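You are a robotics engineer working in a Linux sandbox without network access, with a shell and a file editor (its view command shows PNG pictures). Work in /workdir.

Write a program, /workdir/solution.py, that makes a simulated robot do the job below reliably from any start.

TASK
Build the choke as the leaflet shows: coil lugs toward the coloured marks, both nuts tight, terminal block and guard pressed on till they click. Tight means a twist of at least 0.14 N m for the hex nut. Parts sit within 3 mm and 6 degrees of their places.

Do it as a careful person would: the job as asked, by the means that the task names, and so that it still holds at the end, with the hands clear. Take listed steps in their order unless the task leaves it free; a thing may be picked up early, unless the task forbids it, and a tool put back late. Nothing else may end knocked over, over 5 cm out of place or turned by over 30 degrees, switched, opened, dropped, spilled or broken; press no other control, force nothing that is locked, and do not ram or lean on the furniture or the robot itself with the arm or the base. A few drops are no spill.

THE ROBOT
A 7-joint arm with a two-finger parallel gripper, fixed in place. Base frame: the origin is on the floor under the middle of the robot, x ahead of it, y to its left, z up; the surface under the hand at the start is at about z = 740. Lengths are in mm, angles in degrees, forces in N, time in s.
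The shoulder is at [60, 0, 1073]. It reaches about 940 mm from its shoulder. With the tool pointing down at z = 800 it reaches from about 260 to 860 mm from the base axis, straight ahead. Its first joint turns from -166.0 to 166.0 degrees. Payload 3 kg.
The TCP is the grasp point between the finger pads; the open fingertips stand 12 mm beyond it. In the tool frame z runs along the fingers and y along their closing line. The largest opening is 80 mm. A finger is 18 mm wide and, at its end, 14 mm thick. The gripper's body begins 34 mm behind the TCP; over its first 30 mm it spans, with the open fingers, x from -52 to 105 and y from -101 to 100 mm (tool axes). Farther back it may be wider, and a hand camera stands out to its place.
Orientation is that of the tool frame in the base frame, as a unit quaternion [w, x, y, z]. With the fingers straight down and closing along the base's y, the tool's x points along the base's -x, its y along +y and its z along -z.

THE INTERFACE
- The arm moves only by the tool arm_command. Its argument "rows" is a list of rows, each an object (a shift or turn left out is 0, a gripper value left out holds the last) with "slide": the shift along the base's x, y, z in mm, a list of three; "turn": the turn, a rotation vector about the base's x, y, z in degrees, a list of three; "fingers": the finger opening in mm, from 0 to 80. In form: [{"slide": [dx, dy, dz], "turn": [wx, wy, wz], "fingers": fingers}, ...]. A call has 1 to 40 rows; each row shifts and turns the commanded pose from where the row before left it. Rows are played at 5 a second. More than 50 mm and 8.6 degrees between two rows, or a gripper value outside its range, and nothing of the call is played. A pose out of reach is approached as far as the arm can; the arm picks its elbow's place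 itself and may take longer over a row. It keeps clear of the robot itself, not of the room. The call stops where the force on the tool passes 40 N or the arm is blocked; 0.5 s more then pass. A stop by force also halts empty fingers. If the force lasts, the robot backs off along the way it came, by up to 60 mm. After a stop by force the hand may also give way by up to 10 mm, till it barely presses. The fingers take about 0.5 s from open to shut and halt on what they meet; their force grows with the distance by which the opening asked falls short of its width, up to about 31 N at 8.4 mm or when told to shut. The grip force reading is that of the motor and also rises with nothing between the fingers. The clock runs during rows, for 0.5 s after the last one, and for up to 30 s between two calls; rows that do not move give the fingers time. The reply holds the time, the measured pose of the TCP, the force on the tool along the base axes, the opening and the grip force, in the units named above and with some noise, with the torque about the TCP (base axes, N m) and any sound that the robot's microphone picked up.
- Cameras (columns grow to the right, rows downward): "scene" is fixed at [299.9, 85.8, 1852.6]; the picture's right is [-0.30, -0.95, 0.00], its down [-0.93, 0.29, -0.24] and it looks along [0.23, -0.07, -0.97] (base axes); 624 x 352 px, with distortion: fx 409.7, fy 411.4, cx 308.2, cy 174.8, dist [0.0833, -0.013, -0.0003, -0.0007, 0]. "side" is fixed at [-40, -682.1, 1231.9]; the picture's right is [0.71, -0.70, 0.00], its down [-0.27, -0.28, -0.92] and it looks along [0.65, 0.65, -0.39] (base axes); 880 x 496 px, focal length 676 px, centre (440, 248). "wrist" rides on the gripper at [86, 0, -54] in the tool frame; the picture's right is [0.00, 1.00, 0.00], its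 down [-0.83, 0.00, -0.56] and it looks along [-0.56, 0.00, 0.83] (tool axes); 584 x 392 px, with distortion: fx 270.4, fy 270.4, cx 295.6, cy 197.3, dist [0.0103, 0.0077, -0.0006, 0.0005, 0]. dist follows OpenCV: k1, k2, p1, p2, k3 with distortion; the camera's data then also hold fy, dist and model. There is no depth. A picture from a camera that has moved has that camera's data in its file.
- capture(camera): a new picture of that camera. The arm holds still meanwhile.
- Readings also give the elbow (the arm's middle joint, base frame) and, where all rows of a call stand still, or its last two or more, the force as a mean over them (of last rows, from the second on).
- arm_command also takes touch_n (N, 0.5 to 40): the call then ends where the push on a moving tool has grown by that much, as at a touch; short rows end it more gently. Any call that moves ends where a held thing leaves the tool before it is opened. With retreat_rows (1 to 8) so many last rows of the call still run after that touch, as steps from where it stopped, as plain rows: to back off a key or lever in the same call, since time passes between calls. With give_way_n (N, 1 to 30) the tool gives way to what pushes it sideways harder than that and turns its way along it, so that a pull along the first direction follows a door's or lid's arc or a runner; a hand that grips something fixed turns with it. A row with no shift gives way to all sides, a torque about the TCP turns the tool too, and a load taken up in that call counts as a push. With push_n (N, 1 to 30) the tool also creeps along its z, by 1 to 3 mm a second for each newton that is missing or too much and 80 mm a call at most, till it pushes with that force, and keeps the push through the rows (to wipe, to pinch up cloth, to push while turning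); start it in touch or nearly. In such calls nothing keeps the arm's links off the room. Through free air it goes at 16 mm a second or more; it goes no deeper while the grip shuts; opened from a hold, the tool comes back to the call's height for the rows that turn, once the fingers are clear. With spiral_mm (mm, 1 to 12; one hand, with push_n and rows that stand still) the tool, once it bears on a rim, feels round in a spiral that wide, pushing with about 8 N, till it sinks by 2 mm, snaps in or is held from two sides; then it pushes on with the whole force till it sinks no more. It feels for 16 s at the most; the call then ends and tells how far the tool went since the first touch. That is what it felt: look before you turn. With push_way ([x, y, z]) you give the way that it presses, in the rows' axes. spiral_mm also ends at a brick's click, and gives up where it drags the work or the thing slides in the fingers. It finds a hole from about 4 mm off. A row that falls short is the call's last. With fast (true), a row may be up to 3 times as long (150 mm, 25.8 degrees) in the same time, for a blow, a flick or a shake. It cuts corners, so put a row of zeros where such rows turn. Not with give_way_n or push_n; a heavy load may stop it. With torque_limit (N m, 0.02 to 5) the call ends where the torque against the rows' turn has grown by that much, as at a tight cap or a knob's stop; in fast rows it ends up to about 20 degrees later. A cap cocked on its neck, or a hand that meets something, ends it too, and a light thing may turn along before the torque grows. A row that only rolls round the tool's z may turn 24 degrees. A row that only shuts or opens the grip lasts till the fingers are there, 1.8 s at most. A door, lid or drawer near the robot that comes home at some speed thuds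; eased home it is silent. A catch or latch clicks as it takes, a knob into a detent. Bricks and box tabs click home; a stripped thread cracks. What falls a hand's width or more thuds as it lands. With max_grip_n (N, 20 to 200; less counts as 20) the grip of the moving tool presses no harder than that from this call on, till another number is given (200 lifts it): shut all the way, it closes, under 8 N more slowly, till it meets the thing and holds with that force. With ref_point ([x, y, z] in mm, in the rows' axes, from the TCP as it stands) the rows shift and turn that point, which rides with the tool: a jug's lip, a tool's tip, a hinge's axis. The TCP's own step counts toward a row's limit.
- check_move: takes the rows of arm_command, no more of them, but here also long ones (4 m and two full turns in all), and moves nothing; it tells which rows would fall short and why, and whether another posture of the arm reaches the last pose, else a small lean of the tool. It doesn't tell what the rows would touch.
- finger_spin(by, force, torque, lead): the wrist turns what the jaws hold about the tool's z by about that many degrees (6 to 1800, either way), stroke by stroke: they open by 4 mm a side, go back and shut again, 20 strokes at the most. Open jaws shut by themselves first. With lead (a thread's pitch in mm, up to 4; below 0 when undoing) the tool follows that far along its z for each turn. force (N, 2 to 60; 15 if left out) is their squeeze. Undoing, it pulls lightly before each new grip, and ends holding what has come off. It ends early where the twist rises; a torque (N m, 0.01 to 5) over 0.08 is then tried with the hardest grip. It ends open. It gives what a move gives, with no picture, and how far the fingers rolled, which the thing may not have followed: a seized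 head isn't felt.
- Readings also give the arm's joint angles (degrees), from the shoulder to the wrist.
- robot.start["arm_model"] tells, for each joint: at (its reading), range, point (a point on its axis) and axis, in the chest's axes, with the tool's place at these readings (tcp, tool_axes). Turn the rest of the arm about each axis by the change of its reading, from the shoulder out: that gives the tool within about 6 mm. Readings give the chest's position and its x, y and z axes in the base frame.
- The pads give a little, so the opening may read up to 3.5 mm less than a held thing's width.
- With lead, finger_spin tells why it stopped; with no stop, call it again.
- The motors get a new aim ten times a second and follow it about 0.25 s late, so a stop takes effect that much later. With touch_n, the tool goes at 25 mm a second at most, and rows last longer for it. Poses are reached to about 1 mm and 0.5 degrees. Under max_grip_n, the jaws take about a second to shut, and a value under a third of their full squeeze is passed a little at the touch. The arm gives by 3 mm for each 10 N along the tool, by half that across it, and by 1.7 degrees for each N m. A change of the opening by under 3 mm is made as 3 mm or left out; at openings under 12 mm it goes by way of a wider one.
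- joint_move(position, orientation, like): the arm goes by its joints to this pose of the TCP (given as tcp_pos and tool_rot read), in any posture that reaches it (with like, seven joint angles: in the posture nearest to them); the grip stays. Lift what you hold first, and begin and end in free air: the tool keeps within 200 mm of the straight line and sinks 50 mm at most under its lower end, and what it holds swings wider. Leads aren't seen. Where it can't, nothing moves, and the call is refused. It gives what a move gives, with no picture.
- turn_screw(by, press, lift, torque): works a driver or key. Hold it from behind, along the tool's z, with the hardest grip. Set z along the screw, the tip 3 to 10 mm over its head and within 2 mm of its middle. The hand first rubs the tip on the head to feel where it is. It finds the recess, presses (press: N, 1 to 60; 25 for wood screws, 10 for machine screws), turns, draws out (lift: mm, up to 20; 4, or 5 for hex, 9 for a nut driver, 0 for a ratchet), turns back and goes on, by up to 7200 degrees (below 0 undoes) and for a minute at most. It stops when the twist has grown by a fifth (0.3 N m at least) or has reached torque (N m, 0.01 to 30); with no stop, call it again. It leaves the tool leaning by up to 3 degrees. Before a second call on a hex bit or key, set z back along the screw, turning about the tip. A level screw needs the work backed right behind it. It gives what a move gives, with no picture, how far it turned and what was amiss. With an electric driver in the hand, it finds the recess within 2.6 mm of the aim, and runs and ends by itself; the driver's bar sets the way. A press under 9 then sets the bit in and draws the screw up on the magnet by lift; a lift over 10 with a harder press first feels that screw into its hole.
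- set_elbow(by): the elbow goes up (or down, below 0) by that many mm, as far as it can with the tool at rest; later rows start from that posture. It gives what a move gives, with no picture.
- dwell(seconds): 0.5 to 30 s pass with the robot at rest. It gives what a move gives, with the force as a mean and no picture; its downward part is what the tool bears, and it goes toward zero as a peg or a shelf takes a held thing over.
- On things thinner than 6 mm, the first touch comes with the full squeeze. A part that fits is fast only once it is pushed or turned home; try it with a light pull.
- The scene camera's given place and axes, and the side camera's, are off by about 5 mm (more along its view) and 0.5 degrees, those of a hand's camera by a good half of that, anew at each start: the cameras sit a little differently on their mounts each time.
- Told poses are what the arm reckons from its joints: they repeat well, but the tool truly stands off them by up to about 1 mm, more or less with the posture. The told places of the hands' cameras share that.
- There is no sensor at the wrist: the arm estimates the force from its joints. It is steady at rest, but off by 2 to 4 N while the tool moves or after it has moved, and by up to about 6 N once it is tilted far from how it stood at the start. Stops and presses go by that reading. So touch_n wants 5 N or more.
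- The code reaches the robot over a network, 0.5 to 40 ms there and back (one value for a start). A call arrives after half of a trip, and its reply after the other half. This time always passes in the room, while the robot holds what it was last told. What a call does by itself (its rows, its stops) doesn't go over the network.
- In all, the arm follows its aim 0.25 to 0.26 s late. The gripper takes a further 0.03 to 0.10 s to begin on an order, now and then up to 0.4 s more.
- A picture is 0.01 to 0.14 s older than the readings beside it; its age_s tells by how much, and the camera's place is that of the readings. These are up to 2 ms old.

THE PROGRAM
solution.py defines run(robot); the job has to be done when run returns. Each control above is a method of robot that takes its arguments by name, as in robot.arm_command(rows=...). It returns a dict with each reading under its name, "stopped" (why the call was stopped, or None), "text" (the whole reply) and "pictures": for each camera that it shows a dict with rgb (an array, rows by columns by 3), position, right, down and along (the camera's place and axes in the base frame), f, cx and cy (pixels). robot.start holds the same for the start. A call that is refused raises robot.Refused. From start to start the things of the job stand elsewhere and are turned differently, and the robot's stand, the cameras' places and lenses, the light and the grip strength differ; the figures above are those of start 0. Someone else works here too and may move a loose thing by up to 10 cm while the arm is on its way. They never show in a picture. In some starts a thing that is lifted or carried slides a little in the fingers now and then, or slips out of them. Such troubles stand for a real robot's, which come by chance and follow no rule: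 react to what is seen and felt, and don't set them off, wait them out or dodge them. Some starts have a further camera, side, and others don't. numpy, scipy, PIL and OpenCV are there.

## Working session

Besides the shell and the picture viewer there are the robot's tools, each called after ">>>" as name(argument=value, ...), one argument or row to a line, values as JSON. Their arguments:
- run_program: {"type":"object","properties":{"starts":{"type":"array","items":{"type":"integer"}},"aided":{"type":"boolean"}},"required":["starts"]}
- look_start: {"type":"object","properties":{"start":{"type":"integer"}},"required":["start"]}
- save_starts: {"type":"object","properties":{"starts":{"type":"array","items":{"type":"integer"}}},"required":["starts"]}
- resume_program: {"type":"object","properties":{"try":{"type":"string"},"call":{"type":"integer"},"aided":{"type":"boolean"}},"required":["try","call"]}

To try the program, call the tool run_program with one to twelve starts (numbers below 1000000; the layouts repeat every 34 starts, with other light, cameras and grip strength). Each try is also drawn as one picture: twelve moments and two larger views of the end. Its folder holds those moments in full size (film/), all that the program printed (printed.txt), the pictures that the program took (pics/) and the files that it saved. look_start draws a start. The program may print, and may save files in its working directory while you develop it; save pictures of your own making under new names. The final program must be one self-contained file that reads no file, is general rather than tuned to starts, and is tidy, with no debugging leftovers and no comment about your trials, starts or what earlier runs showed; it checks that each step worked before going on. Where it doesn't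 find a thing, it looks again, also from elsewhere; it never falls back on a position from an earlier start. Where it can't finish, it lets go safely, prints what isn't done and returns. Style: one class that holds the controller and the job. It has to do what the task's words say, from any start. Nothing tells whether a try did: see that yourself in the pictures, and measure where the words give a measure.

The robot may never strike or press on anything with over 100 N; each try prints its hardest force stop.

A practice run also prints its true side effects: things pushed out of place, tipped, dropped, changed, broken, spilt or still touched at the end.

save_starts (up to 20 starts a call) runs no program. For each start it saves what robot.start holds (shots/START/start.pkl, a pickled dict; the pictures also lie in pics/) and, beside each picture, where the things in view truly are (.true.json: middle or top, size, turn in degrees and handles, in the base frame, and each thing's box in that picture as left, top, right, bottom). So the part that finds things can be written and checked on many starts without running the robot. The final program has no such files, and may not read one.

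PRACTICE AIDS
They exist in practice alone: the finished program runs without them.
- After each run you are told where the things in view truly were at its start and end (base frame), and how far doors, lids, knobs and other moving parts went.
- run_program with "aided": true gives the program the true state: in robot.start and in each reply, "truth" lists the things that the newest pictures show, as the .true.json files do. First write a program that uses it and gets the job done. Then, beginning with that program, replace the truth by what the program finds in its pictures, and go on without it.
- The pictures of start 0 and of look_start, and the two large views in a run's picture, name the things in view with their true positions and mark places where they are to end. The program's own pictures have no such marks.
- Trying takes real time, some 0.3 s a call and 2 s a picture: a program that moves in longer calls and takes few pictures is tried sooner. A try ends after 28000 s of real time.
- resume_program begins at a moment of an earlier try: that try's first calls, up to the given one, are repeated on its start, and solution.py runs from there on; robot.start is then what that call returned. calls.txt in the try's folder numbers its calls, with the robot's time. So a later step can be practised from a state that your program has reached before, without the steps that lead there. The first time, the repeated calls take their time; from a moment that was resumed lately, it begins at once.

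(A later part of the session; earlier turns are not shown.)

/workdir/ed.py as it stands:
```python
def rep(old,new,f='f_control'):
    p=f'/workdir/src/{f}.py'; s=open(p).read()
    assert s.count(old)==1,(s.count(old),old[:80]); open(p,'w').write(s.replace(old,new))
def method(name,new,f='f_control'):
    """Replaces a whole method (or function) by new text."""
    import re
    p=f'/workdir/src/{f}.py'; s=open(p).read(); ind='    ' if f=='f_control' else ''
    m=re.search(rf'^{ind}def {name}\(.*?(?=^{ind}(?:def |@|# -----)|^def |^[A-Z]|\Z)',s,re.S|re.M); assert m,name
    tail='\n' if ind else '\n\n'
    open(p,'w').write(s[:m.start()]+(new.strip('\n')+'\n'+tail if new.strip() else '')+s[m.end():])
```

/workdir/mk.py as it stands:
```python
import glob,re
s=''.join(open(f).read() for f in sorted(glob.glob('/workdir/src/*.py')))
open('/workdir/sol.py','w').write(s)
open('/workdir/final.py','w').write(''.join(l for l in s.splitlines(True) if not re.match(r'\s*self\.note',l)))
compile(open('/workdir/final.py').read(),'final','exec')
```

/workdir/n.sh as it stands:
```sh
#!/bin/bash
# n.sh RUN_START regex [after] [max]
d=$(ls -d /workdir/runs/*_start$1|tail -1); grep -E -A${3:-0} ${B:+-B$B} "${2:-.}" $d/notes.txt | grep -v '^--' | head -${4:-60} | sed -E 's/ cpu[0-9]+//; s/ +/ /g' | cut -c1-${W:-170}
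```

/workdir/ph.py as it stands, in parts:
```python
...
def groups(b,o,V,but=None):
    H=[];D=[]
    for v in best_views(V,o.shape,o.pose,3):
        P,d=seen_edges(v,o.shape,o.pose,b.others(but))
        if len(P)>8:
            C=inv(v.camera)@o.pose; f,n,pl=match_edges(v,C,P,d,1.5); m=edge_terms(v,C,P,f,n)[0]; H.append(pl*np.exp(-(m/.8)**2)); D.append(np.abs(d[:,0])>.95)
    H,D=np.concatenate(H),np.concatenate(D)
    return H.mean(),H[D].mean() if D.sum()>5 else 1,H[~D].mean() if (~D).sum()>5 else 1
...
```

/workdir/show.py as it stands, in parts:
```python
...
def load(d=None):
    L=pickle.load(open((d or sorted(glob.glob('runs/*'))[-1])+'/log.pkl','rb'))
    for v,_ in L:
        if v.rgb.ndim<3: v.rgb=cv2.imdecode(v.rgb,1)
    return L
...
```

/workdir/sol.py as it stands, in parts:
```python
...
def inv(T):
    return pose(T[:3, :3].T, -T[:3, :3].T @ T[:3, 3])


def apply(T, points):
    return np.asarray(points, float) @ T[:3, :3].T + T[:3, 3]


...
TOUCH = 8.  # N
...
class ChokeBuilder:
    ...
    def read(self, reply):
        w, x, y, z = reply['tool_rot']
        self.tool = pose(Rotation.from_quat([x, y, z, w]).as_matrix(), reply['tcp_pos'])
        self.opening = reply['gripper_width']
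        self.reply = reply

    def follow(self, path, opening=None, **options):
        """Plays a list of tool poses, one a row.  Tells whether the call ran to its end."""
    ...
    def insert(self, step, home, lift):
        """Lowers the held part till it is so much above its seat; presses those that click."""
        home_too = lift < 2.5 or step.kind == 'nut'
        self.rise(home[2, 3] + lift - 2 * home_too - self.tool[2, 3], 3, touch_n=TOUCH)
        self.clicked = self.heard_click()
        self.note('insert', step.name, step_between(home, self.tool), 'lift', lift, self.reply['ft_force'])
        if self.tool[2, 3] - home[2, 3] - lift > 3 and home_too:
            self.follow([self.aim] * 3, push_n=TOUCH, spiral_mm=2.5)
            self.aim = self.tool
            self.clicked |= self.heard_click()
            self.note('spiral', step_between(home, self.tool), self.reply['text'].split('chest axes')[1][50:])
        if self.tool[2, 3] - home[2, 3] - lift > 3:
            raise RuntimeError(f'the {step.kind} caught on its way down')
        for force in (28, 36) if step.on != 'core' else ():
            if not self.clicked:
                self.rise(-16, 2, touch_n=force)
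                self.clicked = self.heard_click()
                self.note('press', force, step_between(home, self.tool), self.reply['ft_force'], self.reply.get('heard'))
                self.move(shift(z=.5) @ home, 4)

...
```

View /workdir/v/a.png

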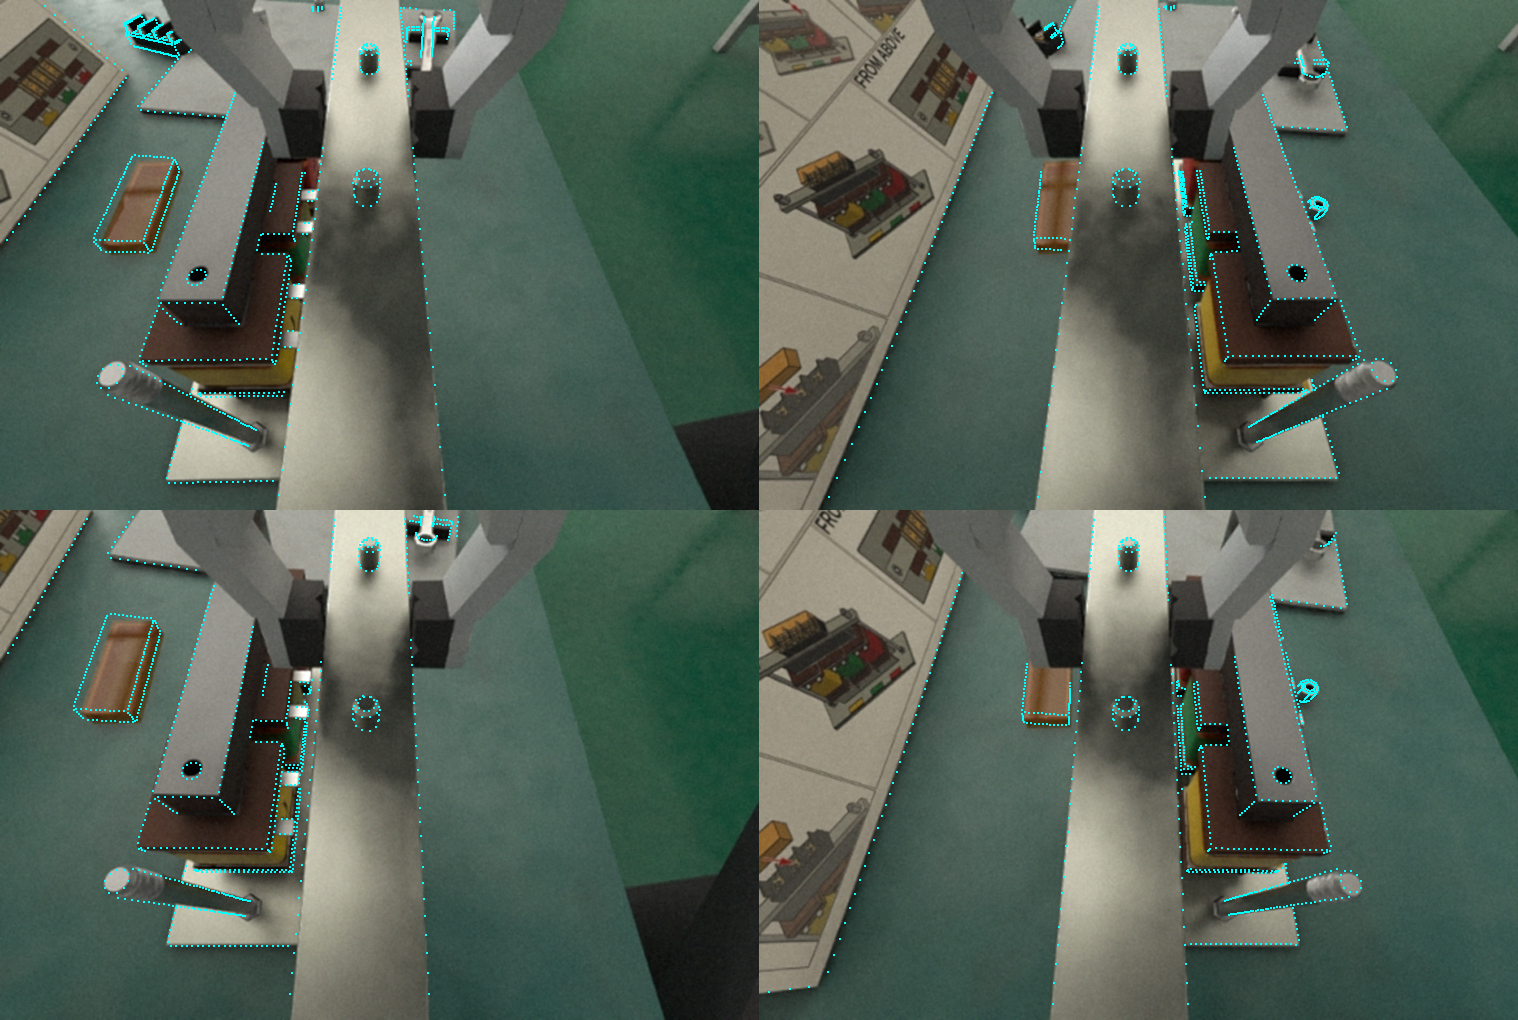

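```bash
cd /workdir && cat > x.py <<'E'
from ed import *
rep('''        if self.tool[2, 3] - home[2, 3] - lift > 3 and home_too:
            self.follow([self.aim] * 3, push_n=TOUCH, spiral_mm=2.5)
''','''        before = np.inf
        while home_too and home[2, 3] + lift + 3 < self.tool[2, 3] < before - 1.5:
            before = self.tool[2, 3]
            self.follow([self.aim] * 3, push_n=TOUCH, spiral_mm=2.5)
''')
E
python x.py && python mk.py; B=7 ./n.sh 66 "SETBACK" 12 24;  B=6 ./n.sh 31 "missed" 8 20; B=3 ./n.sh 11 "SETBACK" 8 20
```

```text
844 c549 v136 stop stopped in row 5: changed by as much as was asked [376.3 69.7 779.5] (-1.60 1.10 2.80) [ 15. 13. -2. 155. 1. 32. -1.]
849 c553 v137 inspect block None [ 0. 4.1 -0.02 0.02 -0.13 -0.82] 0.68 ((1.00 0.33) (1.00 0.13) (1.00 0.11))
849 c553 v137 direct None
849 c553 v137 move block (32 18 46 [0. 0. 1.] [ 36.94 556.59 764.15 83.06 -17.87 2.17])
855 c555 v138 before grasp [-0.02 -0.04 -0.08 0. 0.16 -0.08] 0.67
859 c558 v138 stop stopped in row 6: passed its limit at 40 N (the readings are from after the stop) [346.3 64.1 754.6] (-0.30 0.00 1.40) [ 10. 16. -2. 160. -84. 18. -13.
862 c560 v138 stop stopped in row 6: passed its limit at 42 N (the readings are from after the stop) [346. 64.6 754.4] (0.30 0.70 1.00) [ 10. 16. -2. 160. -84. 18. -13.]
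864 c561 v138 SETBACK the fingers met something beside the block
868 c564 v138 STEP terminal block
875 c566 v139 inspect block None [ 0.25 0.23 -0.07 0.2 -0.15 0.01] 0.63 ((1.00 0.29) (1.00 0.29))
879 c568 v140 inspect block None [-0.08 -0.09 0.01 -0.13 -0. 0.02] 0.63 ((1.00 0.59) (1.00 0.59) (1.00 0.20))
884 c570 v141 inspect block None [ 0. -0.02 0. 0. 0.06 -0.02] 0.63 ((1.00 0.86) (1.00 0.86) (1.00 0.31))
884 c570 v141 direct None
884 c570 v141 move block (32 39 46 [0. 0. 1.] [ 37.04 556.71 764.94 82.96 -38.71 4.78])
890 c572 v142 before grasp [-0.2 0. 0.27 0.08 0.17 -0. ] 0.62
896 c576 v142 grip 31.60 32.00
914 c584 v143 inspect block None [ 0.33 0.07 -0.06 0.02 -0.11 0. ] 0.71 ((1.00 0.34))
918 c586 v144 inspect block None [ 0.07 0.02 0.04 0. -0.01 0.04] 0.70 ((1.00 0.66) (1.00 0.66))
920 c587 v144 posture [ 6. 22. 30. 129. -20. 33. 14.] [ 36. 19. 1. 130. -0. 32. 0.] [ 0.44 0.5 0.53 0.18 0.18 -0.24] None
924 c589 v145 inspect block None [-0.07 -0.07 -0.19 -0.13 0.03 -0.02] 0.67 ((1.00 0.93) (1.00 0.93) (1.00 0.38))
358 c218 v66 STEP upper collar at the green mark
360 c219 v66 posture [ 27. 8. -27. 135. 6. 38. -1.] [ 2. 7. -2. 135. 0. 38. 3.] [-0.1 0. 0.6 0. 0. 0. ] None
363 c221 v67 inspect collar None [ 0.09 -0.73 -0.66 0.14 -0.23 0.47] 0.71 ((1.00 0.33) (1.00 0.33))
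363 c221 v67 direct (52 0 66 0.17)
367 c223 v68 before grasp [0.07 0.11 0.16 0.01 0.24 0.06] 0.67
371 c227 v68 grip 0.00 33.40
371 c227 v68 SETBACK the fingers missed the collar
377 c230 v68 STEP upper collar at the green mark
378 c231 v68 posture [ 10. 14. 28. 123. -10. 45. -47.] [ 37. 13. -0. 123. -0. 45. -54.] [ 0.04 -0.17 0. -0.18 0.06 0.02] None
391 c237 v71 fallen collar (([-108. 273. 11. 0. -0. 99.] 0.64 0.85) ([-108. 273. 11. 0. -0. 99.] 0.64 0.85))
409 c239 v72 inspect collar None [ 0.11 -0.41 0.34 -0.09 0.2 0.11] 0.79 ((1.00 0.39) (1.00 0.39))
412 c241 v73 inspect collar None [ 0.12 0.06 0.22 0.16 -0.16 -0.02] 0.73 ((1.00 0.69) (1.00 0.69))
415 c243 v74 inspect collar None [ 0.03 0.07 0.07 0.01 0.18 -0.02] 0.71 ((1.00 0.97) (1.00 0.97))
415 c243 v74 direct (52 0 66 0.00)
418 c245 v75 before grasp [-0.02 0.01 -0.14 -0.02 0.18 -0.02] 0.65
852 c538 v133 direct (32 0 46 0.00)
854 c539 v133 posture [-61. 18. -26. 135. 16. 30. -12.] [-91. 16. 2. 135. -1. 29. 0.] [-0.03 0.14 0.2 0. 0. 0.2 ] None
859 c541 v134 gone block [ 69.81 -530.05 752.77]
859 c541 v134 SETBACK the block, or something near it, has been moved
863 c544 v134 STEP terminal block
874 c550 v137 found block None [ 36.51 -582.84 747.44 0.12 0.04 166.51] 0.82 1.33
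881 c552 v138 inspect block None [-0.18 0.03 -0.15 0.05 0.1 -0.01] 0.83 ((1.00 0.43) (1.00 0.43) (1.00 0.21))
885 c554 v139 inspect block None [-0.17 -0.09 0.22 -0.03 0.07 0.04] 0.85 ((1.00 0.88) (1.00 0.88) (1.00 0.41))
889 c556 v140 inspect block None [ 0.04 0.17 -0.18 -0.03 -0.04 0. ] 0.81 ((1.00 1.25) (1.00 1.25) (1.00 0.62))
889 c556 v140 direct (32 0 46 0.00)
896 c558 v141 before grasp [-0.04 0.06 -0.05 0.01 -0.01 -0.03] 0.81
902 c562 v141 grip 31.20 39.40
```

```bash
cd /workdir && cat > x.py <<'E'
import glob,re,pickle,numpy as np
from sol import *
n=0
for d in sorted(glob.glob('runs/02[0123]_*')):
    L=open(d+'/notes.txt').read().split('\n'); t=None; core=[o['pose'] for o in list(pickle.load(open(d+'/states.pkl','rb')).values())[0]['things'] if o['kind']=='core'][0]; k=0
    for i,l in enumerate(L):
        if ' grip ' in l: t=int(l.split()[0])
        if 'before grasp' in l: k+=1; n+=1
        if 'slipped' in l:
            m=re.search(r'\[ *(-?[\d.]+) +(-?[\d.]+) +([\d.]+) *\]',L[i-1] if 'stop' in L[i-1] else L[i-2])
            p=apply(inv(core),np.array(m.groups(),float)).round() if m else None
            print(d[5:],l.split('the ')[1].split()[0],'lift',k,'after',int(l.split()[0])-t,p)
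print(n)
E
python x.py
```

```text
020_start13 collar lift 10 after 13 [ 62.  -1. 118.]
020_start27 coil lift 5 after 3 [ 134. -410.  195.]
020_start28 collar lift 2 after 6 [-84. -79. 171.]
020_start28 collar lift 4 after 6 [ -3.  49. 172.]
021_start16 collar lift 9 after 10 [-273. -158.   48.]
021_start17 coil lift 5 after 10 [-218.  -22.  113.]
021_start3 coil lift 6 after 2 [-297.  252.  103.]
021_start3 collar lift 9 after 6 [-49.  98. 169.]
021_start3 yoke lift 13 after 4 [471. -42.  77.]
021_start3 guard lift 20 after 4 [270. 118. 140.]
022_start23 collar lift 10 after 7 [-273.    7.   48.]
022_start29 collar lift 1 after 1 [-85. 111.  73.]
022_start29 collar lift 3 after 7 [ 42. -63. 170.]
022_start31 collar lift 8 after 2 [-143.  334.   82.]
022_start31 bar lift 14 after 1 [ 159. -279.   83.]
022_start33 block lift 18 after 8 [271.  78.  81.]
023_start28 collar lift 9 after 6 [-335.  -51.  111.]
023_start28 nut lift 13 after 5 [323.  94.  75.]
023_start28 nut lift 15 after 5 [ 40. 111. 171.]
023_start31 collar lift 11 after 5 [-23. 150.  81.]
023_start48 collar lift 9 after 5 [ -50. -382.   74.]
023_start56 collar lift 3 after 2 [233.  51.  73.]
023_start56 bar lift 16 after 5 [ 178. -211.   82.]
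810
```

```bash
cd /workdir; cat > solution.py <<'E'
import sys; sys.path.insert(0,'/workdir')
import dev
def run(robot): dev.run(robot,drop=.2,window=(1,13),most=4)
E
```

```text
(no output)
```

>>> run_program(
  starts=[36,37,38,39,41,42,43,44,47,49,50,51],
)

```text
start 36: the program ran to its end; ended at 995 s after 578 calls; force stops 0; side effects: choke nut0 on the floor; picture: runs/024_start36/film.png
truly, at the start (base frame, mm): choke core middle [472.0, 408.0, 808.0], turned 128.0 degrees; insulating collar middle [-77.0, 584.0, 744.0], turned 160.0 degrees; insulating collar middle [372.0, 557.0, 750.0], turned 56.0 degrees; choke coil middle [107.0, 434.0, 771.0], turned -177.0 degrees; insulating collar middle [304.0, 371.0, 744.0], turned -118.0 degrees; insulating collar middle [86.0, 576.0, 752.0], turned 19.0 degrees; choke coil middle [147.0, 734.0, 769.0], turned 107.0 degrees; insulating collar middle [245.0, 294.0, 744.0], turned -107.0 degrees; insulating collar middle [257.0, 566.0, 752.0], turned 104.0 degrees; choke coil middle [44.0, 681.0, 763.0], turned -169.0 degrees; iron yoke middle [721.0, 28.0, 757.0], turned 149.0 degrees; clamp bar middle [682.0, 229.0, 755.0], turned -63.0 degrees; hex nut middle [596.0, -103.0, 746.0], turned 64.0 degrees; hex nut middle [355.0, 221.0, 746.0], turned -62.0 degrees; terminal block middle [466.0, 178.0, 760.0], turned -73.0 degrees; terminal guard middle [626.0, 118.0, 755.0], turned -90.0 degrees
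truly, at the end (base frame, mm): choke core middle [472.0, 408.0, 808.0], turned 128.0 degrees; insulating collar middle [434.0, 458.0, 826.0], turned 128.0 degrees; insulating collar middle [471.0, 408.0, 772.0], turned 128.0 degrees; choke coil middle [514.0, 362.0, 799.0], turned 128.0 degrees; insulating collar middle [510.0, 360.0, 772.0], turned -52.0 degrees; insulating collar middle [472.0, 409.0, 826.0], turned 128.0 degrees; choke coil middle [476.0, 411.0, 799.0], turned 128.0 degrees; insulating collar middle [434.0, 457.0, 772.0], turned 129.0 degrees; insulating collar middle [510.0, 360.0, 826.0], turned 128.0 degrees; choke coil middle [438.0, 460.0, 799.0], turned 128.0 degrees; iron yoke middle [472.0, 408.0, 842.0], turned 128.0 degrees; clamp bar middle [472.0, 408.0, 860.0], turned -51.0 degrees; hex nut middle [537.0, 326.0, 867.0], turned -14.0 degrees; terminal block middle [466.0, 178.0, 760.0], turned -73.0 degrees; terminal guard middle [626.0, 118.0, 755.0], turned -90.0 degrees
lower collar at the green mark: the collar slipped out of the fingers
lower collar at the green mark: the collar slipped out of the fingers
red coil: the coil slipped out of the fingers
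nut at the yellow end: the nut slipped out of the fingers
nut at the yellow end: the nut slipped out of the fingers
nut at the red end: the arm was stopped on its way
nut at the red end: it found no way there; nothing moved
nut at the red end: it found no way there; nothing moved
nut at the red end: it found no way there; nothing moved
nut at the red end: it found no way there; nothing moved
nut at the red end: it found no way there; nothing moved
nut at the red end: it found no way there; nothing moved
nut at the red end: it found no way there; nothing moved
Not done: nut at the red end, terminal block, terminal guard

start 37: the program ran to its end; ended at 822 s after 444 calls; force stops 0; side effects: none; picture: runs/024_start37/film.png
truly, at the start (base frame, mm): choke core middle [485.0, 365.0, 808.0], turned -43.0 degrees; insulating collar middle [299.0, 370.0, 744.0], turned 102.0 degrees; insulating collar middle [134.0, 544.0, 752.0], turned -130.0 degrees; choke coil middle [317.0, 688.0, 771.0], turned 137.0 degrees; insulating collar middle [88.0, 618.0, 752.0], turned 162.0 degrees; insulating collar middle [566.0, 546.0, 744.0], turned 17.0 degrees; choke coil middle [260.0, 577.0, 771.0], turned -95.0 degrees; insulating collar middle [412.0, 277.0, 744.0], turned -85.0 degrees; insulating collar middle [596.0, 437.0, 744.0], turned -147.0 degrees; choke coil middle [442.0, 758.0, 763.0], turned 141.0 degrees; iron yoke middle [824.0, -33.0, 756.0], turned 170.0 degrees; clamp bar middle [749.0, 355.0, 747.0], turned 151.0 degrees; hex nut middle [639.0, 222.0, 754.0], turned 62.0 degrees; hex nut middle [817.0, 139.0, 754.0], turned 94.0 degrees; terminal block middle [735.0, 125.0, 760.0], turned -47.0 degrees; terminal guard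 middle [865.0, 72.0, 753.0], turned -175.0 degrees
truly, at the end (base frame, mm): choke core middle [485.0, 365.0, 808.0], turned -43.0 degrees; insulating collar middle [530.0, 324.0, 772.0], turned 136.0 degrees; insulating collar middle [485.0, 365.0, 826.0], turned 137.0 degrees; choke coil middle [436.0, 404.0, 799.0], turned -43.0 degrees; insulating collar middle [530.0, 324.0, 826.0], turned 137.0 degrees; insulating collar middle [440.0, 408.0, 826.0], turned -43.0 degrees; choke coil middle [482.0, 362.0, 799.0], turned -43.0 degrees; insulating collar middle [440.0, 407.0, 772.0], turned 137.0 degrees; insulating collar middle [485.0, 366.0, 772.0], turned 137.0 degrees; choke coil middle [528.0, 320.0, 799.0], turned -43.0 degrees; iron yoke middle [485.0, 365.0, 842.0], turned -43.0 degrees; clamp bar middle [708.0, 355.0, 747.0], turned 149.0 degrees; hex nut middle [201.0, 541.0, 754.0], turned 110.0 degrees; hex nut middle [810.0, 139.0, 754.0], turned 96.0 degrees; terminal block middle [728.0, 122.0, 760.0], turned -45.0 degrees; terminal guard middle [860.0, 74.0, 753.0], turned -173.0 degrees
upper collar at the green mark: the collar slipped out of the fingers
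clamp bar: the bar lies so that the hand cannot take it
clamp bar: the bar lies so that the hand cannot take it
clamp bar: the bar lies so that the hand cannot take it
clamp bar: the bar lies so that the hand cannot take it
clamp bar: the bar lies so that the hand cannot take it
clamp bar: the bar lies so that the hand cannot take it
clamp bar: the bar lies so that the hand cannot take it
clamp bar: the bar lies so that the hand cannot take it
Not done: clamp bar, nut at the yellow end, nut at the red end, terminal block, terminal guard

start 38: the program ran to its end; ended at 519 s after 265 calls; force stops 0; side effects: none; picture: runs/024_start38/film.png
truly, at the start (base frame, mm): choke core middle [551.0, 380.0, 808.0], turned -54.0 degrees; insulating collar middle [420.0, 553.0, 752.0], turned 81.0 degrees; insulating collar middle [234.0, 727.0, 744.0], turned -45.0 degrees; choke coil middle [524.0, 604.0, 763.0], turned -152.0 degrees; insulating collar middle [116.0, 550.0, 751.0], turned 42.0 degrees; insulating collar middle [601.0, 538.0, 744.0], turned 72.0 degrees; choke coil middle [255.0, 438.0, 771.0], turned 111.0 degrees; insulating collar middle [389.0, 267.0, 744.0], turned -48.0 degrees; insulating collar middle [163.0, 617.0, 749.0], turned 39.0 degrees; choke coil middle [352.0, 807.0, 763.0], turned -27.0 degrees; iron yoke middle [766.0, 187.0, 759.0], turned 141.0 degrees; clamp bar middle [803.0, 213.0, 755.0], turned -43.0 degrees; hex nut middle [557.0, 230.0, 746.0], turned 121.0 degrees; hex nut middle [835.0, 306.0, 746.0], turned 33.0 degrees; terminal block middle [754.0, -61.0, 758.0], turned 142.0 degrees; terminal guard middle [520.0, 133.0, 753.0], turned 134.0 degrees
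truly, at the end (base frame, mm): choke core middle [551.0, 380.0, 808.0], turned -54.0 degrees; insulating collar middle [551.0, 380.0, 772.0], turned -54.0 degrees; insulating collar middle [234.0, 727.0, 744.0], turned -45.0 degrees; choke coil middle [511.0, 428.0, 799.0], turned -54.0 degrees; insulating collar middle [116.0, 550.0, 751.0], turned 42.0 degrees; insulating collar middle [609.0, 476.0, 744.0], turned 73.0 degrees; choke coil middle [547.0, 378.0, 799.0], turned -55.0 degrees; insulating collar middle [515.0, 430.0, 772.0], turned -54.0 degrees; insulating collar middle [587.0, 330.0, 771.0], turned 125.0 degrees; choke coil middle [353.0, 808.0, 763.0], turned -27.0 degrees; iron yoke middle [766.0, 187.0, 759.0], turned 141.0 degrees; clamp bar middle [803.0, 213.0, 755.0], turned -43.0 degrees; hex nut middle [557.0, 230.0, 746.0], turned 121.0 degrees; hex nut middle [835.0, 306.0, 746.0], turned 33.0 degrees; terminal block middle [754.0, -61.0, 758.0], turned 142.0 degrees; terminal guard middle [520.0, 133.0, 753.0], turned 134.0 degrees
yellow coil: the coil slipped out of the fingers
yellow coil: the coil slipped out of the fingers
red coil: the coil slipped out of the fingers
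red coil: there is no place to look from
red coil: there is no place to look from
red coil: there is no place to look from
red coil: there is no place to look from
red coil: there is no place to look from
red coil: there is no place to look from
red coil: there is no place to look from
Not done: red coil, upper collar at the yellow mark, upper collar at the green mark, upper collar at the red mark, iron yoke, clamp bar, nut at the yellow end, nut at the red end, terminal block, terminal guard

start 39: the program ran to its end; ended at 1116 s after 557 calls; force stops 0; side effects: none; picture: runs/024_start39/film.png
truly, at the start (base frame, mm): choke core middle [403.0, 431.0, 808.0], turned -45.0 degrees; insulating collar middle [248.0, 370.0, 744.0], turned -61.0 degrees; insulating collar middle [83.0, 682.0, 752.0], turned 128.0 degrees; choke coil middle [140.0, 621.0, 771.0], turned 81.0 degrees; insulating collar middle [-12.0, 654.0, 749.0], turned 55.0 degrees; insulating collar middle [348.0, 679.0, 749.0], turned -28.0 degrees; choke coil middle [390.0, 289.0, 763.0], turned -85.0 degrees; insulating collar middle [291.0, 277.0, 744.0], turned -134.0 degrees; insulating collar middle [322.0, 768.0, 744.0], turned 146.0 degrees; choke coil middle [435.0, 595.0, 763.0], turned 68.0 degrees; iron yoke middle [668.0, 288.0, 759.0], turned -90.0 degrees; clamp bar middle [673.0, 100.0, 755.0], turned -52.0 degrees; hex nut middle [566.0, 158.0, 754.0], turned -35.0 degrees; hex nut middle [603.0, 441.0, 746.0], turned -152.0 degrees; terminal block middle [502.0, 482.0, 752.0], turned -31.0 degrees; terminal guard middle [740.0, 169.0, 755.0], turned -162.0 degrees
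truly, at the end (base frame, mm): choke core middle [403.0, 431.0, 808.0], turned -45.0 degrees; insulating collar middle [359.0, 475.0, 772.0], turned 135.0 degrees; insulating collar middle [359.0, 475.0, 826.0], turned -45.0 degrees; choke coil middle [356.0, 472.0, 799.0], turned -45.0 degrees; insulating collar middle [403.0, 431.0, 826.0], turned -45.0 degrees; insulating collar middle [447.0, 388.0, 772.0], turned -46.0 degrees; choke coil middle [400.0, 428.0, 799.0], turned -45.0 degrees; insulating collar middle [403.0, 431.0, 772.0], turned 135.0 degrees; insulating collar middle [447.0, 388.0, 826.0], turned -45.0 degrees; choke coil middle [443.0, 384.0, 799.0], turned -45.0 degrees; iron yoke middle [403.0, 431.0, 842.0], turned 135.0 degrees; clamp bar middle [403.0, 431.0, 860.0], turned 135.0 degrees; hex nut middle [496.0, 387.0, 752.0], turned -37.0 degrees; hex nut middle [329.0, 506.0, 867.0], turned -125.0 degrees; terminal block middle [502.0, 482.0, 752.0], turned -31.0 degrees; terminal guard middle [740.0, 169.0, 755.0], turned -162.0 degrees
yellow coil: the coil slipped out of the fingers
upper collar at the yellow mark: the fingers missed the collar
nut at the yellow end: the nut slipped out of the fingers
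nut at the red end: the nut slipped out of the fingers
nut at the red end: the nut, or something near it, has been moved
nut at the red end: the nut, or something near it, has been moved
nut at the red end: the nut, or something near it, has been moved
nut at the red end: the nut, or something near it, has been moved
nut at the red end: the nut, or something near it, has been moved
nut at the red end: the nut, or something near it, has been moved
nut at the red end: the nut, or something near it, has been moved
Not done: nut at the red end, terminal block, terminal guard

start 41: the program ran to its end; ended at 1241 s after 727 calls; force stops 0; side effects: none; picture: runs/024_start41/film.png
truly, at the start (base frame, mm): choke core middle [618.0, 66.0, 808.0], turned -90.0 degrees; insulating collar middle [528.0, 448.0, 752.0], turned -20.0 degrees; insulating collar middle [386.0, 180.0, 744.0], turned -121.0 degrees; choke coil middle [673.0, 328.0, 771.0], turned 23.0 degrees; insulating collar middle [389.0, 381.0, 749.0], turned -23.0 degrees; insulating collar middle [728.0, 193.0, 744.0], turned 135.0 degrees; choke coil middle [600.0, 568.0, 763.0], turned -59.0 degrees; insulating collar middle [617.0, 235.0, 752.0], turned -106.0 degrees; insulating collar middle [726.0, 45.0, 744.0], turned -137.0 degrees; choke coil middle [559.0, 362.0, 771.0], turned 52.0 degrees; iron yoke middle [490.0, 86.0, 751.0], turned -127.0 degrees; clamp bar middle [492.0, -441.0, 747.0], turned -164.0 degrees; hex nut middle [615.0, -203.0, 754.0], turned 36.0 degrees; hex nut middle [840.0, -209.0, 746.0], turned 120.0 degrees; terminal block middle [408.0, -44.0, 752.0], turned -7.0 degrees; terminal guard middle [681.0, -237.0, 755.0], turned 103.0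 degrees
truly, at the end (base frame, mm): choke core middle [618.0, 66.0, 808.0], turned -90.0 degrees; insulating collar middle [617.0, 4.0, 826.0], turned -90.0 degrees; insulating collar middle [618.0, 128.0, 826.0], turned 90.0 degrees; choke coil middle [613.0, 128.0, 799.0], turned -90.0 degrees; insulating collar middle [617.0, 66.0, 826.0], turned 90.0 degrees; insulating collar middle [617.0, 66.0, 772.0], turned -89.0 degrees; choke coil middle [613.0, 66.0, 799.0], turned -89.0 degrees; insulating collar middle [618.0, 4.0, 772.0], turned -90.0 degrees; insulating collar middle [617.0, 128.0, 772.0], turned 90.0 degrees; choke coil middle [613.0, 4.0, 799.0], turned -90.0 degrees; iron yoke middle [617.0, 66.0, 842.0], turned 90.0 degrees; clamp bar middle [618.0, 66.0, 860.0], turned 90.0 degrees; hex nut middle [618.0, 171.0, 867.0], turned -10.0 degrees; hex nut middle [618.0, -39.0, 867.0], turned 16.0 degrees; terminal block middle [618.0, 66.0, 873.0], turned -90.0 degrees; terminal guard middle [618.0, 66.0, 882.0], turned -90.0 degrees
upper collar at the yellow mark: the collar slipped out of the fingers
clamp bar: the fingers met something beside the bar
nut at the yellow end: the nut slipped out of the fingers
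nut at the red end: the nut slipped out of the fingers
The choke is built.

start 42: the program ran to its end; ended at 1381 s after 732 calls; force stops 0; side effects: none; picture: runs/024_start42/film.png
truly, at the start (base frame, mm): choke core middle [403.0, 382.0, 808.0], turned -45.0 degrees; insulating collar middle [67.0, 581.0, 751.0], turned 156.0 degrees; insulating collar middle [277.0, 818.0, 752.0], turned 0.0 degrees; choke coil middle [188.0, 609.0, 771.0], turned 49.0 degrees; insulating collar middle [84.0, 759.0, 744.0], turned 58.0 degrees; insulating collar middle [320.0, 323.0, 744.0], turned -158.0 degrees; choke coil middle [513.0, 468.0, 763.0], turned 89.0 degrees; insulating collar middle [262.0, 662.0, 752.0], turned -106.0 degrees; insulating collar middle [165.0, 472.0, 752.0], turned -140.0 degrees; choke coil middle [365.0, 601.0, 771.0], turned 134.0 degrees; iron yoke middle [677.0, 28.0, 752.0], turned -139.0 degrees; clamp bar middle [821.0, 220.0, 755.0], turned -41.0 degrees; hex nut middle [693.0, 290.0, 754.0], turned 148.0 degrees; hex nut middle [785.0, 0.0, 746.0], turned -6.0 degrees; terminal block middle [663.0, 141.0, 760.0], turned -178.0 degrees; terminal guard middle [560.0, 274.0, 755.0], turned -144.0 degrees
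truly, at the end (base frame, mm): choke core middle [403.0, 381.0, 808.0], turned -45.0 degrees; insulating collar middle [359.0, 425.0, 826.0], turned -45.0 degrees; insulating collar middle [403.0, 381.0, 826.0], turned -45.0 degrees; choke coil middle [356.0, 422.0, 799.0], turned -45.0 degrees; insulating collar middle [447.0, 338.0, 826.0], turned 135.0 degrees; insulating collar middle [359.0, 425.0, 772.0], turned 136.0 degrees; choke coil middle [400.0, 377.0, 799.0], turned -45.0 degrees; insulating collar middle [447.0, 338.0, 772.0], turned -45.0 degrees; insulating collar middle [403.0, 381.0, 772.0], turned 135.0 degrees; choke coil middle [444.0, 335.0, 799.0], turned -45.0 degrees; iron yoke middle [403.0, 381.0, 842.0], turned 135.0 degrees; clamp bar middle [403.0, 381.0, 860.0], turned 135.0 degrees; hex nut middle [328.0, 455.0, 867.0], turned 174.0 degrees; hex nut middle [668.0, 517.0, 747.0], turned -145.0 degrees; terminal block middle [663.0, 141.0, 760.0], turned -178.0 degrees; terminal guard middle [560.0, 274.0, 755.0], turned -144.0 degrees
lower collar at the green mark: the collar slipped out of the fingers
lower collar at the red mark: the collar slipped out of the fingers
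yellow coil: the coil slipped out of the fingers
upper collar at the green mark: the collar slipped out of the fingers
upper collar at the green mark: the collar slipped out of the fingers
nut at the yellow end: the nut slipped out of the fingers
nut at the yellow end: the nut slipped out of the fingers
nut at the yellow end: the nut slipped out of the fingers
nut at the red end: the nut lies so that the hand cannot take it
nut at the red end: the nut lies so that the hand cannot take it
nut at the red end: the nut lies so that the hand cannot take it
nut at the red end: the nut lies so that the hand cannot take it
nut at the red end: the nut lies so that the hand cannot take it
nut at the red end: the nut lies so that the hand cannot take it
nut at the red end: the nut lies so that the hand cannot take it
nut at the red end: the nut lies so that the hand cannot take it
Not done: nut at the red end, terminal block, terminal guard

start 43: the program ran to its end; ended at 1260 s after 750 calls; force stops 0; side effects: none; picture: runs/024_start43/film.png
truly, at the start (base frame, mm): choke core middle [416.0, 356.0, 808.0], turned -43.0 degrees; insulating collar middle [96.0, 535.0, 752.0], turned 32.0 degrees; insulating collar middle [250.0, 532.0, 752.0], turned 0.0 degrees; choke coil middle [68.0, 679.0, 771.0], turned 117.0 degrees; insulating collar middle [377.0, 230.0, 744.0], turned -26.0 degrees; insulating collar middle [105.0, 741.0, 751.0], turned -137.0 degrees; choke coil middle [344.0, 751.0, 763.0], turned 159.0 degrees; insulating collar middle [539.0, 485.0, 744.0], turned 70.0 degrees; insulating collar middle [293.0, 287.0, 744.0], turned -171.0 degrees; choke coil middle [143.0, 639.0, 771.0], turned -49.0 degrees; iron yoke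 middle [672.0, 320.0, 759.0], turned 48.0 degrees; clamp bar middle [624.0, 65.0, 755.0], turned -43.0 degrees; hex nut middle [737.0, 115.0, 754.0], turned -4.0 degrees; hex nut middle [717.0, 168.0, 754.0], turned 96.0 degrees; terminal block middle [820.0, 322.0, 752.0], turned 143.0 degrees; terminal guard middle [434.0, 169.0, 755.0], turned 19.0 degrees
truly, at the end (base frame, mm): choke core middle [416.0, 356.0, 808.0], turned -43.0 degrees; insulating collar middle [371.0, 398.0, 826.0], turned -43.0 degrees; insulating collar middle [461.0, 314.0, 772.0], turned 137.0 degrees; choke coil middle [367.0, 394.0, 799.0], turned -43.0 degrees; insulating collar middle [371.0, 398.0, 772.0], turned 138.0 degrees; insulating collar middle [416.0, 356.0, 826.0], turned 137.0 degrees; choke coil middle [413.0, 353.0, 799.0], turned -42.0 degrees; insulating collar middle [416.0, 356.0, 772.0], turned -43.0 degrees; insulating collar middle [462.0, 314.0, 826.0], turned 137.0 degrees; choke coil middle [458.0, 310.0, 799.0], turned -43.0 degrees; iron yoke middle [416.0, 356.0, 842.0], turned -43.0 degrees; clamp bar middle [416.0, 356.0, 860.0], turned 137.0 degrees; hex nut middle [493.0, 284.0, 867.0], turned -176.0 degrees; hex nut middle [339.0, 427.0, 867.0], turned 154.0 degrees; terminal block middle [416.0, 356.0, 873.0], turned -43.0 degrees; terminal guard middle [416.0, 356.0, 882.0], turned -43.0 degrees
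lower collar at the green mark: the collar slipped out of the fingers
yellow coil: the coil slipped out of the fingers
upper collar at the green mark: the collar slipped out of the fingers
clamp bar: the bar slipped out of the fingers
terminal block: the block slipped out of the fingers
terminal block: the block slipped out of the fingers
The choke is built.

start 44: the program ran to its end; ended at 1347 s after 727 calls; force stops 0; side effects: none; picture: runs/024_start44/film.png
truly, at the start (base frame, mm): choke core middle [481.0, 379.0, 808.0], turned 130.0 degrees; insulating collar middle [404.0, 688.0, 744.0], turned -166.0 degrees; insulating collar middle [32.0, 583.0, 744.0], turned 52.0 degrees; choke coil middle [205.0, 648.0, 771.0], turned 73.0 degrees; insulating collar middle [164.0, 478.0, 752.0], turned -45.0 degrees; insulating collar middle [356.0, 312.0, 744.0], turned -145.0 degrees; choke coil middle [235.0, 774.0, 768.0], turned 53.0 degrees; insulating collar middle [253.0, 440.0, 752.0], turned 90.0 degrees; insulating collar middle [603.0, 434.0, 744.0], turned 46.0 degrees; choke coil middle [452.0, 567.0, 768.0], turned 28.0 degrees; iron yoke middle [678.0, 186.0, 759.0], turned -45.0 degrees; clamp bar middle [834.0, 232.0, 753.0], turned 83.0 degrees; hex nut middle [675.0, 236.0, 754.0], turned -122.0 degrees; hex nut middle [645.0, 395.0, 746.0], turned -132.0 degrees; terminal block middle [644.0, 62.0, 760.0], turned -17.0 degrees; terminal guard middle [719.0, -64.0, 753.0], turned -175.0 degrees
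truly, at the end (base frame, mm): choke core middle [454.0, 416.0, 808.0], turned 128.0 degrees; insulating collar middle [404.0, 688.0, 744.0], turned -166.0 degrees; insulating collar middle [29.0, 587.0, 744.0], turned 47.0 degrees; choke coil middle [495.0, 370.0, 799.0], turned 128.0 degrees; insulating collar middle [156.0, 487.0, 752.0], turned -43.0 degrees; insulating collar middle [415.0, 465.0, 771.0], turned 129.0 degrees; choke coil middle [387.0, 531.0, 777.0], turned -83.0 degrees; insulating collar middle [454.0, 415.0, 772.0], turned 128.0 degrees; insulating collar middle [492.0, 368.0, 772.0], turned 129.0 degrees; choke coil middle [471.0, 579.0, 763.0], turned 0.0 degrees; iron yoke middle [678.0, 186.0, 759.0], turned -45.0 degrees; clamp bar middle [834.0, 232.0, 753.0], turned 83.0 degrees; hex nut middle [675.0, 236.0, 754.0], turned -122.0 degrees; hex nut middle [645.0, 395.0, 746.0], turned -132.0 degrees; terminal block middle [644.0, 62.0, 760.0], turned -17.0 degrees; terminal guard middle [719.0, -64.0, 753.0], turned -175.0 degrees
lower collar at the yellow mark: the collar slipped out of the fingers
lower collar at the green mark: the collar was not held so that it could go on
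lower collar at the red mark: the collar slipped out of the fingers
green coil: the coil slipped out of the fingers
green coil: the arm was stopped on its way
green coil: no coil is to be found
green coil: no coil is to be found
green coil: no coil is to be found
green coil: no coil is to be found
green coil: no coil is to be found
green coil: no coil is to be found
Not done: green coil, red coil, upper collar at the yellow mark, upper collar at the green mark, upper collar at the red mark, iron yoke, clamp bar, nut at the yellow end, nut at the red end, terminal block, terminal guard

start 47: the program ran to its end; ended at 1882 s after 796 calls; force stops 0; side effects: none; picture: runs/024_start47/film.png
truly, at the start (base frame, mm): choke core middle [450.0, 481.0, 808.0], turned -30.0 degrees; insulating collar middle [242.0, 642.0, 752.0], turned -75.0 degrees; insulating collar middle [-35.0, 698.0, 744.0], turned 15.0 degrees; choke coil middle [368.0, 828.0, 763.0], turned -51.0 degrees; insulating collar middle [95.0, 549.0, 751.0], turned -125.0 degrees; insulating collar middle [74.0, 783.0, 744.0], turned -46.0 degrees; choke coil middle [231.0, 765.0, 771.0], turned 154.0 degrees; insulating collar middle [432.0, 318.0, 744.0], turned -68.0 degrees; insulating collar middle [390.0, 738.0, 744.0], turned -149.0 degrees; choke coil middle [294.0, 393.0, 763.0], turned 119.0 degrees; iron yoke middle [646.0, 407.0, 759.0], turned -143.0 degrees; clamp bar middle [845.0, 389.0, 747.0], turned -71.0 degrees; hex nut middle [605.0, 163.0, 754.0], turned -64.0 degrees; hex nut middle [627.0, 120.0, 754.0], turned -54.0 degrees; terminal block middle [678.0, 71.0, 759.0], turned 19.0 degrees; terminal guard middle [772.0, 168.0, 754.0], turned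 -33.0 degrees
truly, at the end (base frame, mm): choke core middle [450.0, 481.0, 808.0], turned -30.0 degrees; insulating collar middle [504.0, 451.0, 772.0], turned -30.0 degrees; insulating collar middle [504.0, 451.0, 826.0], turned 150.0 degrees; choke coil middle [395.0, 509.0, 799.0], turned -30.0 degrees; insulating collar middle [397.0, 513.0, 826.0], turned 150.0 degrees; insulating collar middle [450.0, 481.0, 826.0], turned 150.0 degrees; choke coil middle [448.0, 478.0, 799.0], turned -30.0 degrees; insulating collar middle [397.0, 512.0, 772.0], turned 149.0 degrees; insulating collar middle [450.0, 481.0, 772.0], turned 150.0 degrees; choke coil middle [502.0, 446.0, 799.0], turned -30.0 degrees; iron yoke middle [450.0, 481.0, 842.0], turned 150.0 degrees; clamp bar middle [774.0, 334.0, 747.0], turned -42.0 degrees; hex nut middle [600.0, 157.0, 754.0], turned -65.0 degrees; hex nut middle [623.0, 115.0, 754.0], turned -54.0 degrees; terminal block middle [673.0, 65.0, 759.0], turned 20.0 degrees; terminal guard middle [154.0, 558.0, 755.0], turned -20.0 degrees
yellow coil: the coil slipped out of the fingers
yellow coil: the coil slipped out of the fingers
red coil: the coil slipped out of the fingers
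iron yoke: the yoke slipped out of the fingers
clamp bar: no bar could be taken
clamp bar: the bar lies so that the hand cannot take it
clamp bar: the arm was stopped on its way
clamp bar: the bar lies so that the hand cannot take it
clamp bar: the bar lies so that the hand cannot take it
clamp bar: the bar lies so that the hand cannot take it
clamp bar: the bar lies so that the hand cannot take it
clamp bar: the bar lies so that the hand cannot take it
Not done: clamp bar, nut at the yellow end, nut at the red end, terminal block, terminal guard

start 49: the program ran to its end; ended at 1085 s after 678 calls; force stops 0; side effects: none; picture: runs/024_start49/film.png
truly, at the start (base frame, mm): choke core middle [374.0, 388.0, 808.0], turned -48.0 degrees; insulating collar middle [246.0, 319.0, 744.0], turned -91.0 degrees; insulating collar middle [43.0, 671.0, 752.0], turned 121.0 degrees; choke coil middle [125.0, 841.0, 763.0], turned 44.0 degrees; insulating collar middle [280.0, 763.0, 744.0], turned 98.0 degrees; insulating collar middle [59.0, 479.0, 752.0], turned -47.0 degrees; choke coil middle [275.0, 642.0, 771.0], turned 81.0 degrees; insulating collar middle [121.0, 405.0, 752.0], turned 109.0 degrees; insulating collar middle [224.0, 531.0, 752.0], turned -168.0 degrees; choke coil middle [-5.0, 611.0, 771.0], turned -44.0 degrees; iron yoke middle [657.0, 221.0, 759.0], turned -65.0 degrees; clamp bar middle [409.0, 212.0, 754.0], turned 137.0 degrees; hex nut middle [730.0, 124.0, 754.0], turned 156.0 degrees; hex nut middle [553.0, 471.0, 746.0], turned 170.0 degrees; terminal block middle [410.0, 505.0, 752.0], turned -55.0 degrees; terminal guard middle [497.0, 436.0, 747.0], turned -28.0 degrees
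truly, at the end (base frame, mm): choke core middle [373.0, 387.0, 808.0], turned -48.0 degrees; insulating collar middle [332.0, 433.0, 772.0], turned 133.0 degrees; insulating collar middle [373.0, 387.0, 826.0], turned -48.0 degrees; choke coil middle [328.0, 430.0, 799.0], turned -48.0 degrees; insulating collar middle [414.0, 340.0, 826.0], turned 132.0 degrees; insulating collar middle [331.0, 433.0, 826.0], turned 132.0 degrees; choke coil middle [369.0, 384.0, 799.0], turned -48.0 degrees; insulating collar middle [415.0, 341.0, 772.0], turned 132.0 degrees; insulating collar middle [374.0, 387.0, 772.0], turned 132.0 degrees; choke coil middle [412.0, 338.0, 799.0], turned -48.0 degrees; iron yoke middle [373.0, 387.0, 842.0], turned 132.0 degrees; clamp bar middle [374.0, 387.0, 860.0], turned -48.0 degrees; hex nut middle [443.0, 309.0, 867.0], turned 120.0 degrees; hex nut middle [303.0, 465.0, 867.0], turned -148.0 degrees; terminal block middle [374.0, 387.0, 873.0], turned 132.0 degrees; terminal guard middle [374.0, 387.0, 882.0], turned 132.0 degrees
lower collar at the green mark: the collar slipped out of the fingers
nut at the yellow end: the nut slipped out of the fingers
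nut at the red end: the nut slipped out of the fingers
The choke is built.

start 50: the program ran to its end; ended at 1142 s after 620 calls; force stops 0; side effects: choke nut1 on the floor; picture: runs/024_start50/film.png
truly, at the start (base frame, mm): choke core middle [426.0, 503.0, 808.0], turned -43.0 degrees; insulating collar middle [15.0, 804.0, 744.0], turned -64.0 degrees; insulating collar middle [279.0, 792.0, 750.0], turned -67.0 degrees; choke coil middle [131.0, 839.0, 770.0], turned 112.0 degrees; insulating collar middle [73.0, 625.0, 752.0], turned -163.0 degrees; insulating collar middle [-35.0, 675.0, 750.0], turned -169.0 degrees; choke coil middle [454.0, 645.0, 763.0], turned 114.0 degrees; insulating collar middle [280.0, 477.0, 744.0], turned 35.0 degrees; insulating collar middle [96.0, 721.0, 752.0], turned -146.0 degrees; choke coil middle [341.0, 735.0, 768.0], turned 27.0 degrees; iron yoke middle [680.0, 454.0, 751.0], turned -55.0 degrees; clamp bar middle [660.0, 85.0, 754.0], turned -38.0 degrees; hex nut middle [709.0, 211.0, 754.0], turned -171.0 degrees; hex nut middle [536.0, 538.0, 746.0], turned -64.0 degrees; terminal block middle [663.0, 280.0, 760.0], turned -37.0 degrees; terminal guard middle [366.0, 375.0, 747.0], turned 145.0 degrees
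truly, at the end (base frame, mm): choke core middle [426.0, 503.0, 808.0], turned -43.0 degrees; insulating collar middle [473.0, 461.0, 826.0], turned 137.0 degrees; insulating collar middle [427.0, 503.0, 826.0], turned -42.0 degrees; choke coil middle [378.0, 542.0, 799.0], turned -43.0 degrees; insulating collar middle [472.0, 461.0, 772.0], turned -42.0 degrees; insulating collar middle [381.0, 545.0, 826.0], turned 137.0 degrees; choke coil middle [424.0, 500.0, 799.0], turned -43.0 degrees; insulating collar middle [381.0, 545.0, 772.0], turned -43.0 degrees; insulating collar middle [427.0, 503.0, 772.0], turned 137.0 degrees; choke coil middle [469.0, 458.0, 799.0], turned -43.0 degrees; iron yoke middle [427.0, 503.0, 842.0], turned 138.0 degrees; clamp bar middle [426.0, 503.0, 860.0], turned 137.0 degrees; hex nut middle [349.0, 574.0, 867.0], turned 56.0 degrees; hex nut middle [-384.0, 383.0, 7.0], turned -26.0 degrees; terminal block middle [663.0, 280.0, 760.0], turned -37.0 degrees; terminal guard middle [366.0, 375.0, 747.0], turned 145.0 degrees
lower collar at the green mark: the collar slipped out of the fingers
lower collar at the red mark: the collar slipped out of the fingers
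yellow coil: the coil slipped out of the fingers
yellow coil: the coil slipped out of the fingers
green coil: the coil slipped out of the fingers
nut at the yellow end: the nut slipped out of the fingers
nut at the red end: the nut slipped out of the fingers
nut at the red end: there is no place to look from
nut at the red end: there is no place to look from
nut at the red end: there is no place to look from
nut at the red end: there is no place to look from
nut at the red end: there is no place to look from
nut at the red end: there is no place to look from
nut at the red end: there is no place to look from
Not done: nut at the red end, terminal block, terminal guard

start 51: the program ran to its end; ended at 1383 s after 809 calls; force stops 0; side effects: none; picture: runs/024_start51/film.png
truly, at the start (base frame, mm): choke core middle [334.0, 434.0, 808.0], turned -46.0 degrees; insulating collar middle [-83.0, 702.0, 744.0], turned 118.0 degrees; insulating collar middle [206.0, 623.0, 752.0], turned -43.0 degrees; choke coil middle [311.0, 590.0, 766.0], turned 39.0 degrees; insulating collar middle [-16.0, 581.0, 752.0], turned -96.0 degrees; insulating collar middle [254.0, 751.0, 744.0], turned 59.0 degrees; choke coil middle [63.0, 641.0, 771.0], turned -138.0 degrees; insulating collar middle [174.0, 428.0, 744.0], turned 56.0 degrees; insulating collar middle [165.0, 801.0, 749.0], turned 89.0 degrees; choke coil middle [303.0, 344.0, 763.0], turned -137.0 degrees; iron yoke middle [571.0, 414.0, 751.0], turned 134.0 degrees; clamp bar middle [633.0, 47.0, 753.0], turned 19.0 degrees; hex nut middle [591.0, 149.0, 754.0], turned 56.0 degrees; hex nut middle [307.0, 239.0, 746.0], turned 81.0 degrees; terminal block middle [531.0, 304.0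, 760.0], turned -41.0 degrees; terminal guard middle [233.0, 288.0, 747.0], turned -42.0 degrees
truly, at the end (base frame, mm): choke core middle [335.0, 434.0, 808.0], turned -46.0 degrees; insulating collar middle [378.0, 390.0, 826.0], turned 134.0 degrees; insulating collar middle [335.0, 434.0, 772.0], turned 135.0 degrees; choke coil middle [288.0, 475.0, 799.0], turned -46.0 degrees; insulating collar middle [291.0, 478.0, 826.0], turned -45.0 degrees; insulating collar middle [378.0, 390.0, 772.0], turned 134.0 degrees; choke coil middle [331.0, 431.0, 799.0], turned -46.0 degrees; insulating collar middle [291.0, 478.0, 772.0], turned -45.0 degrees; insulating collar middle [335.0, 435.0, 826.0], turned -46.0 degrees; choke coil middle [375.0, 387.0, 799.0], turned -46.0 degrees; iron yoke middle [335.0, 434.0, 842.0], turned 134.0 degrees; clamp bar middle [335.0, 435.0, 860.0], turned -46.0 degrees; hex nut middle [261.0, 509.0, 867.0], turned 156.0 degrees; hex nut middle [408.0, 359.0, 866.0], turned -7.0 degrees; terminal block middle [335.0, 435.0, 873.0], turned 134.0 degrees; terminal guard middle [335.0, 435.0, 882.0], turned 134.0 degrees
lower collar at the yellow mark: the collar slipped out of the fingers
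upper collar at the yellow mark: the collar slipped out of the fingers
upper collar at the red mark: the collar slipped out of the fingers
upper collar at the red mark: the collar slipped out of the fingers
iron yoke: the yoke slipped out of the fingers
clamp bar: the bar slipped out of the fingers
The choke is built.
```

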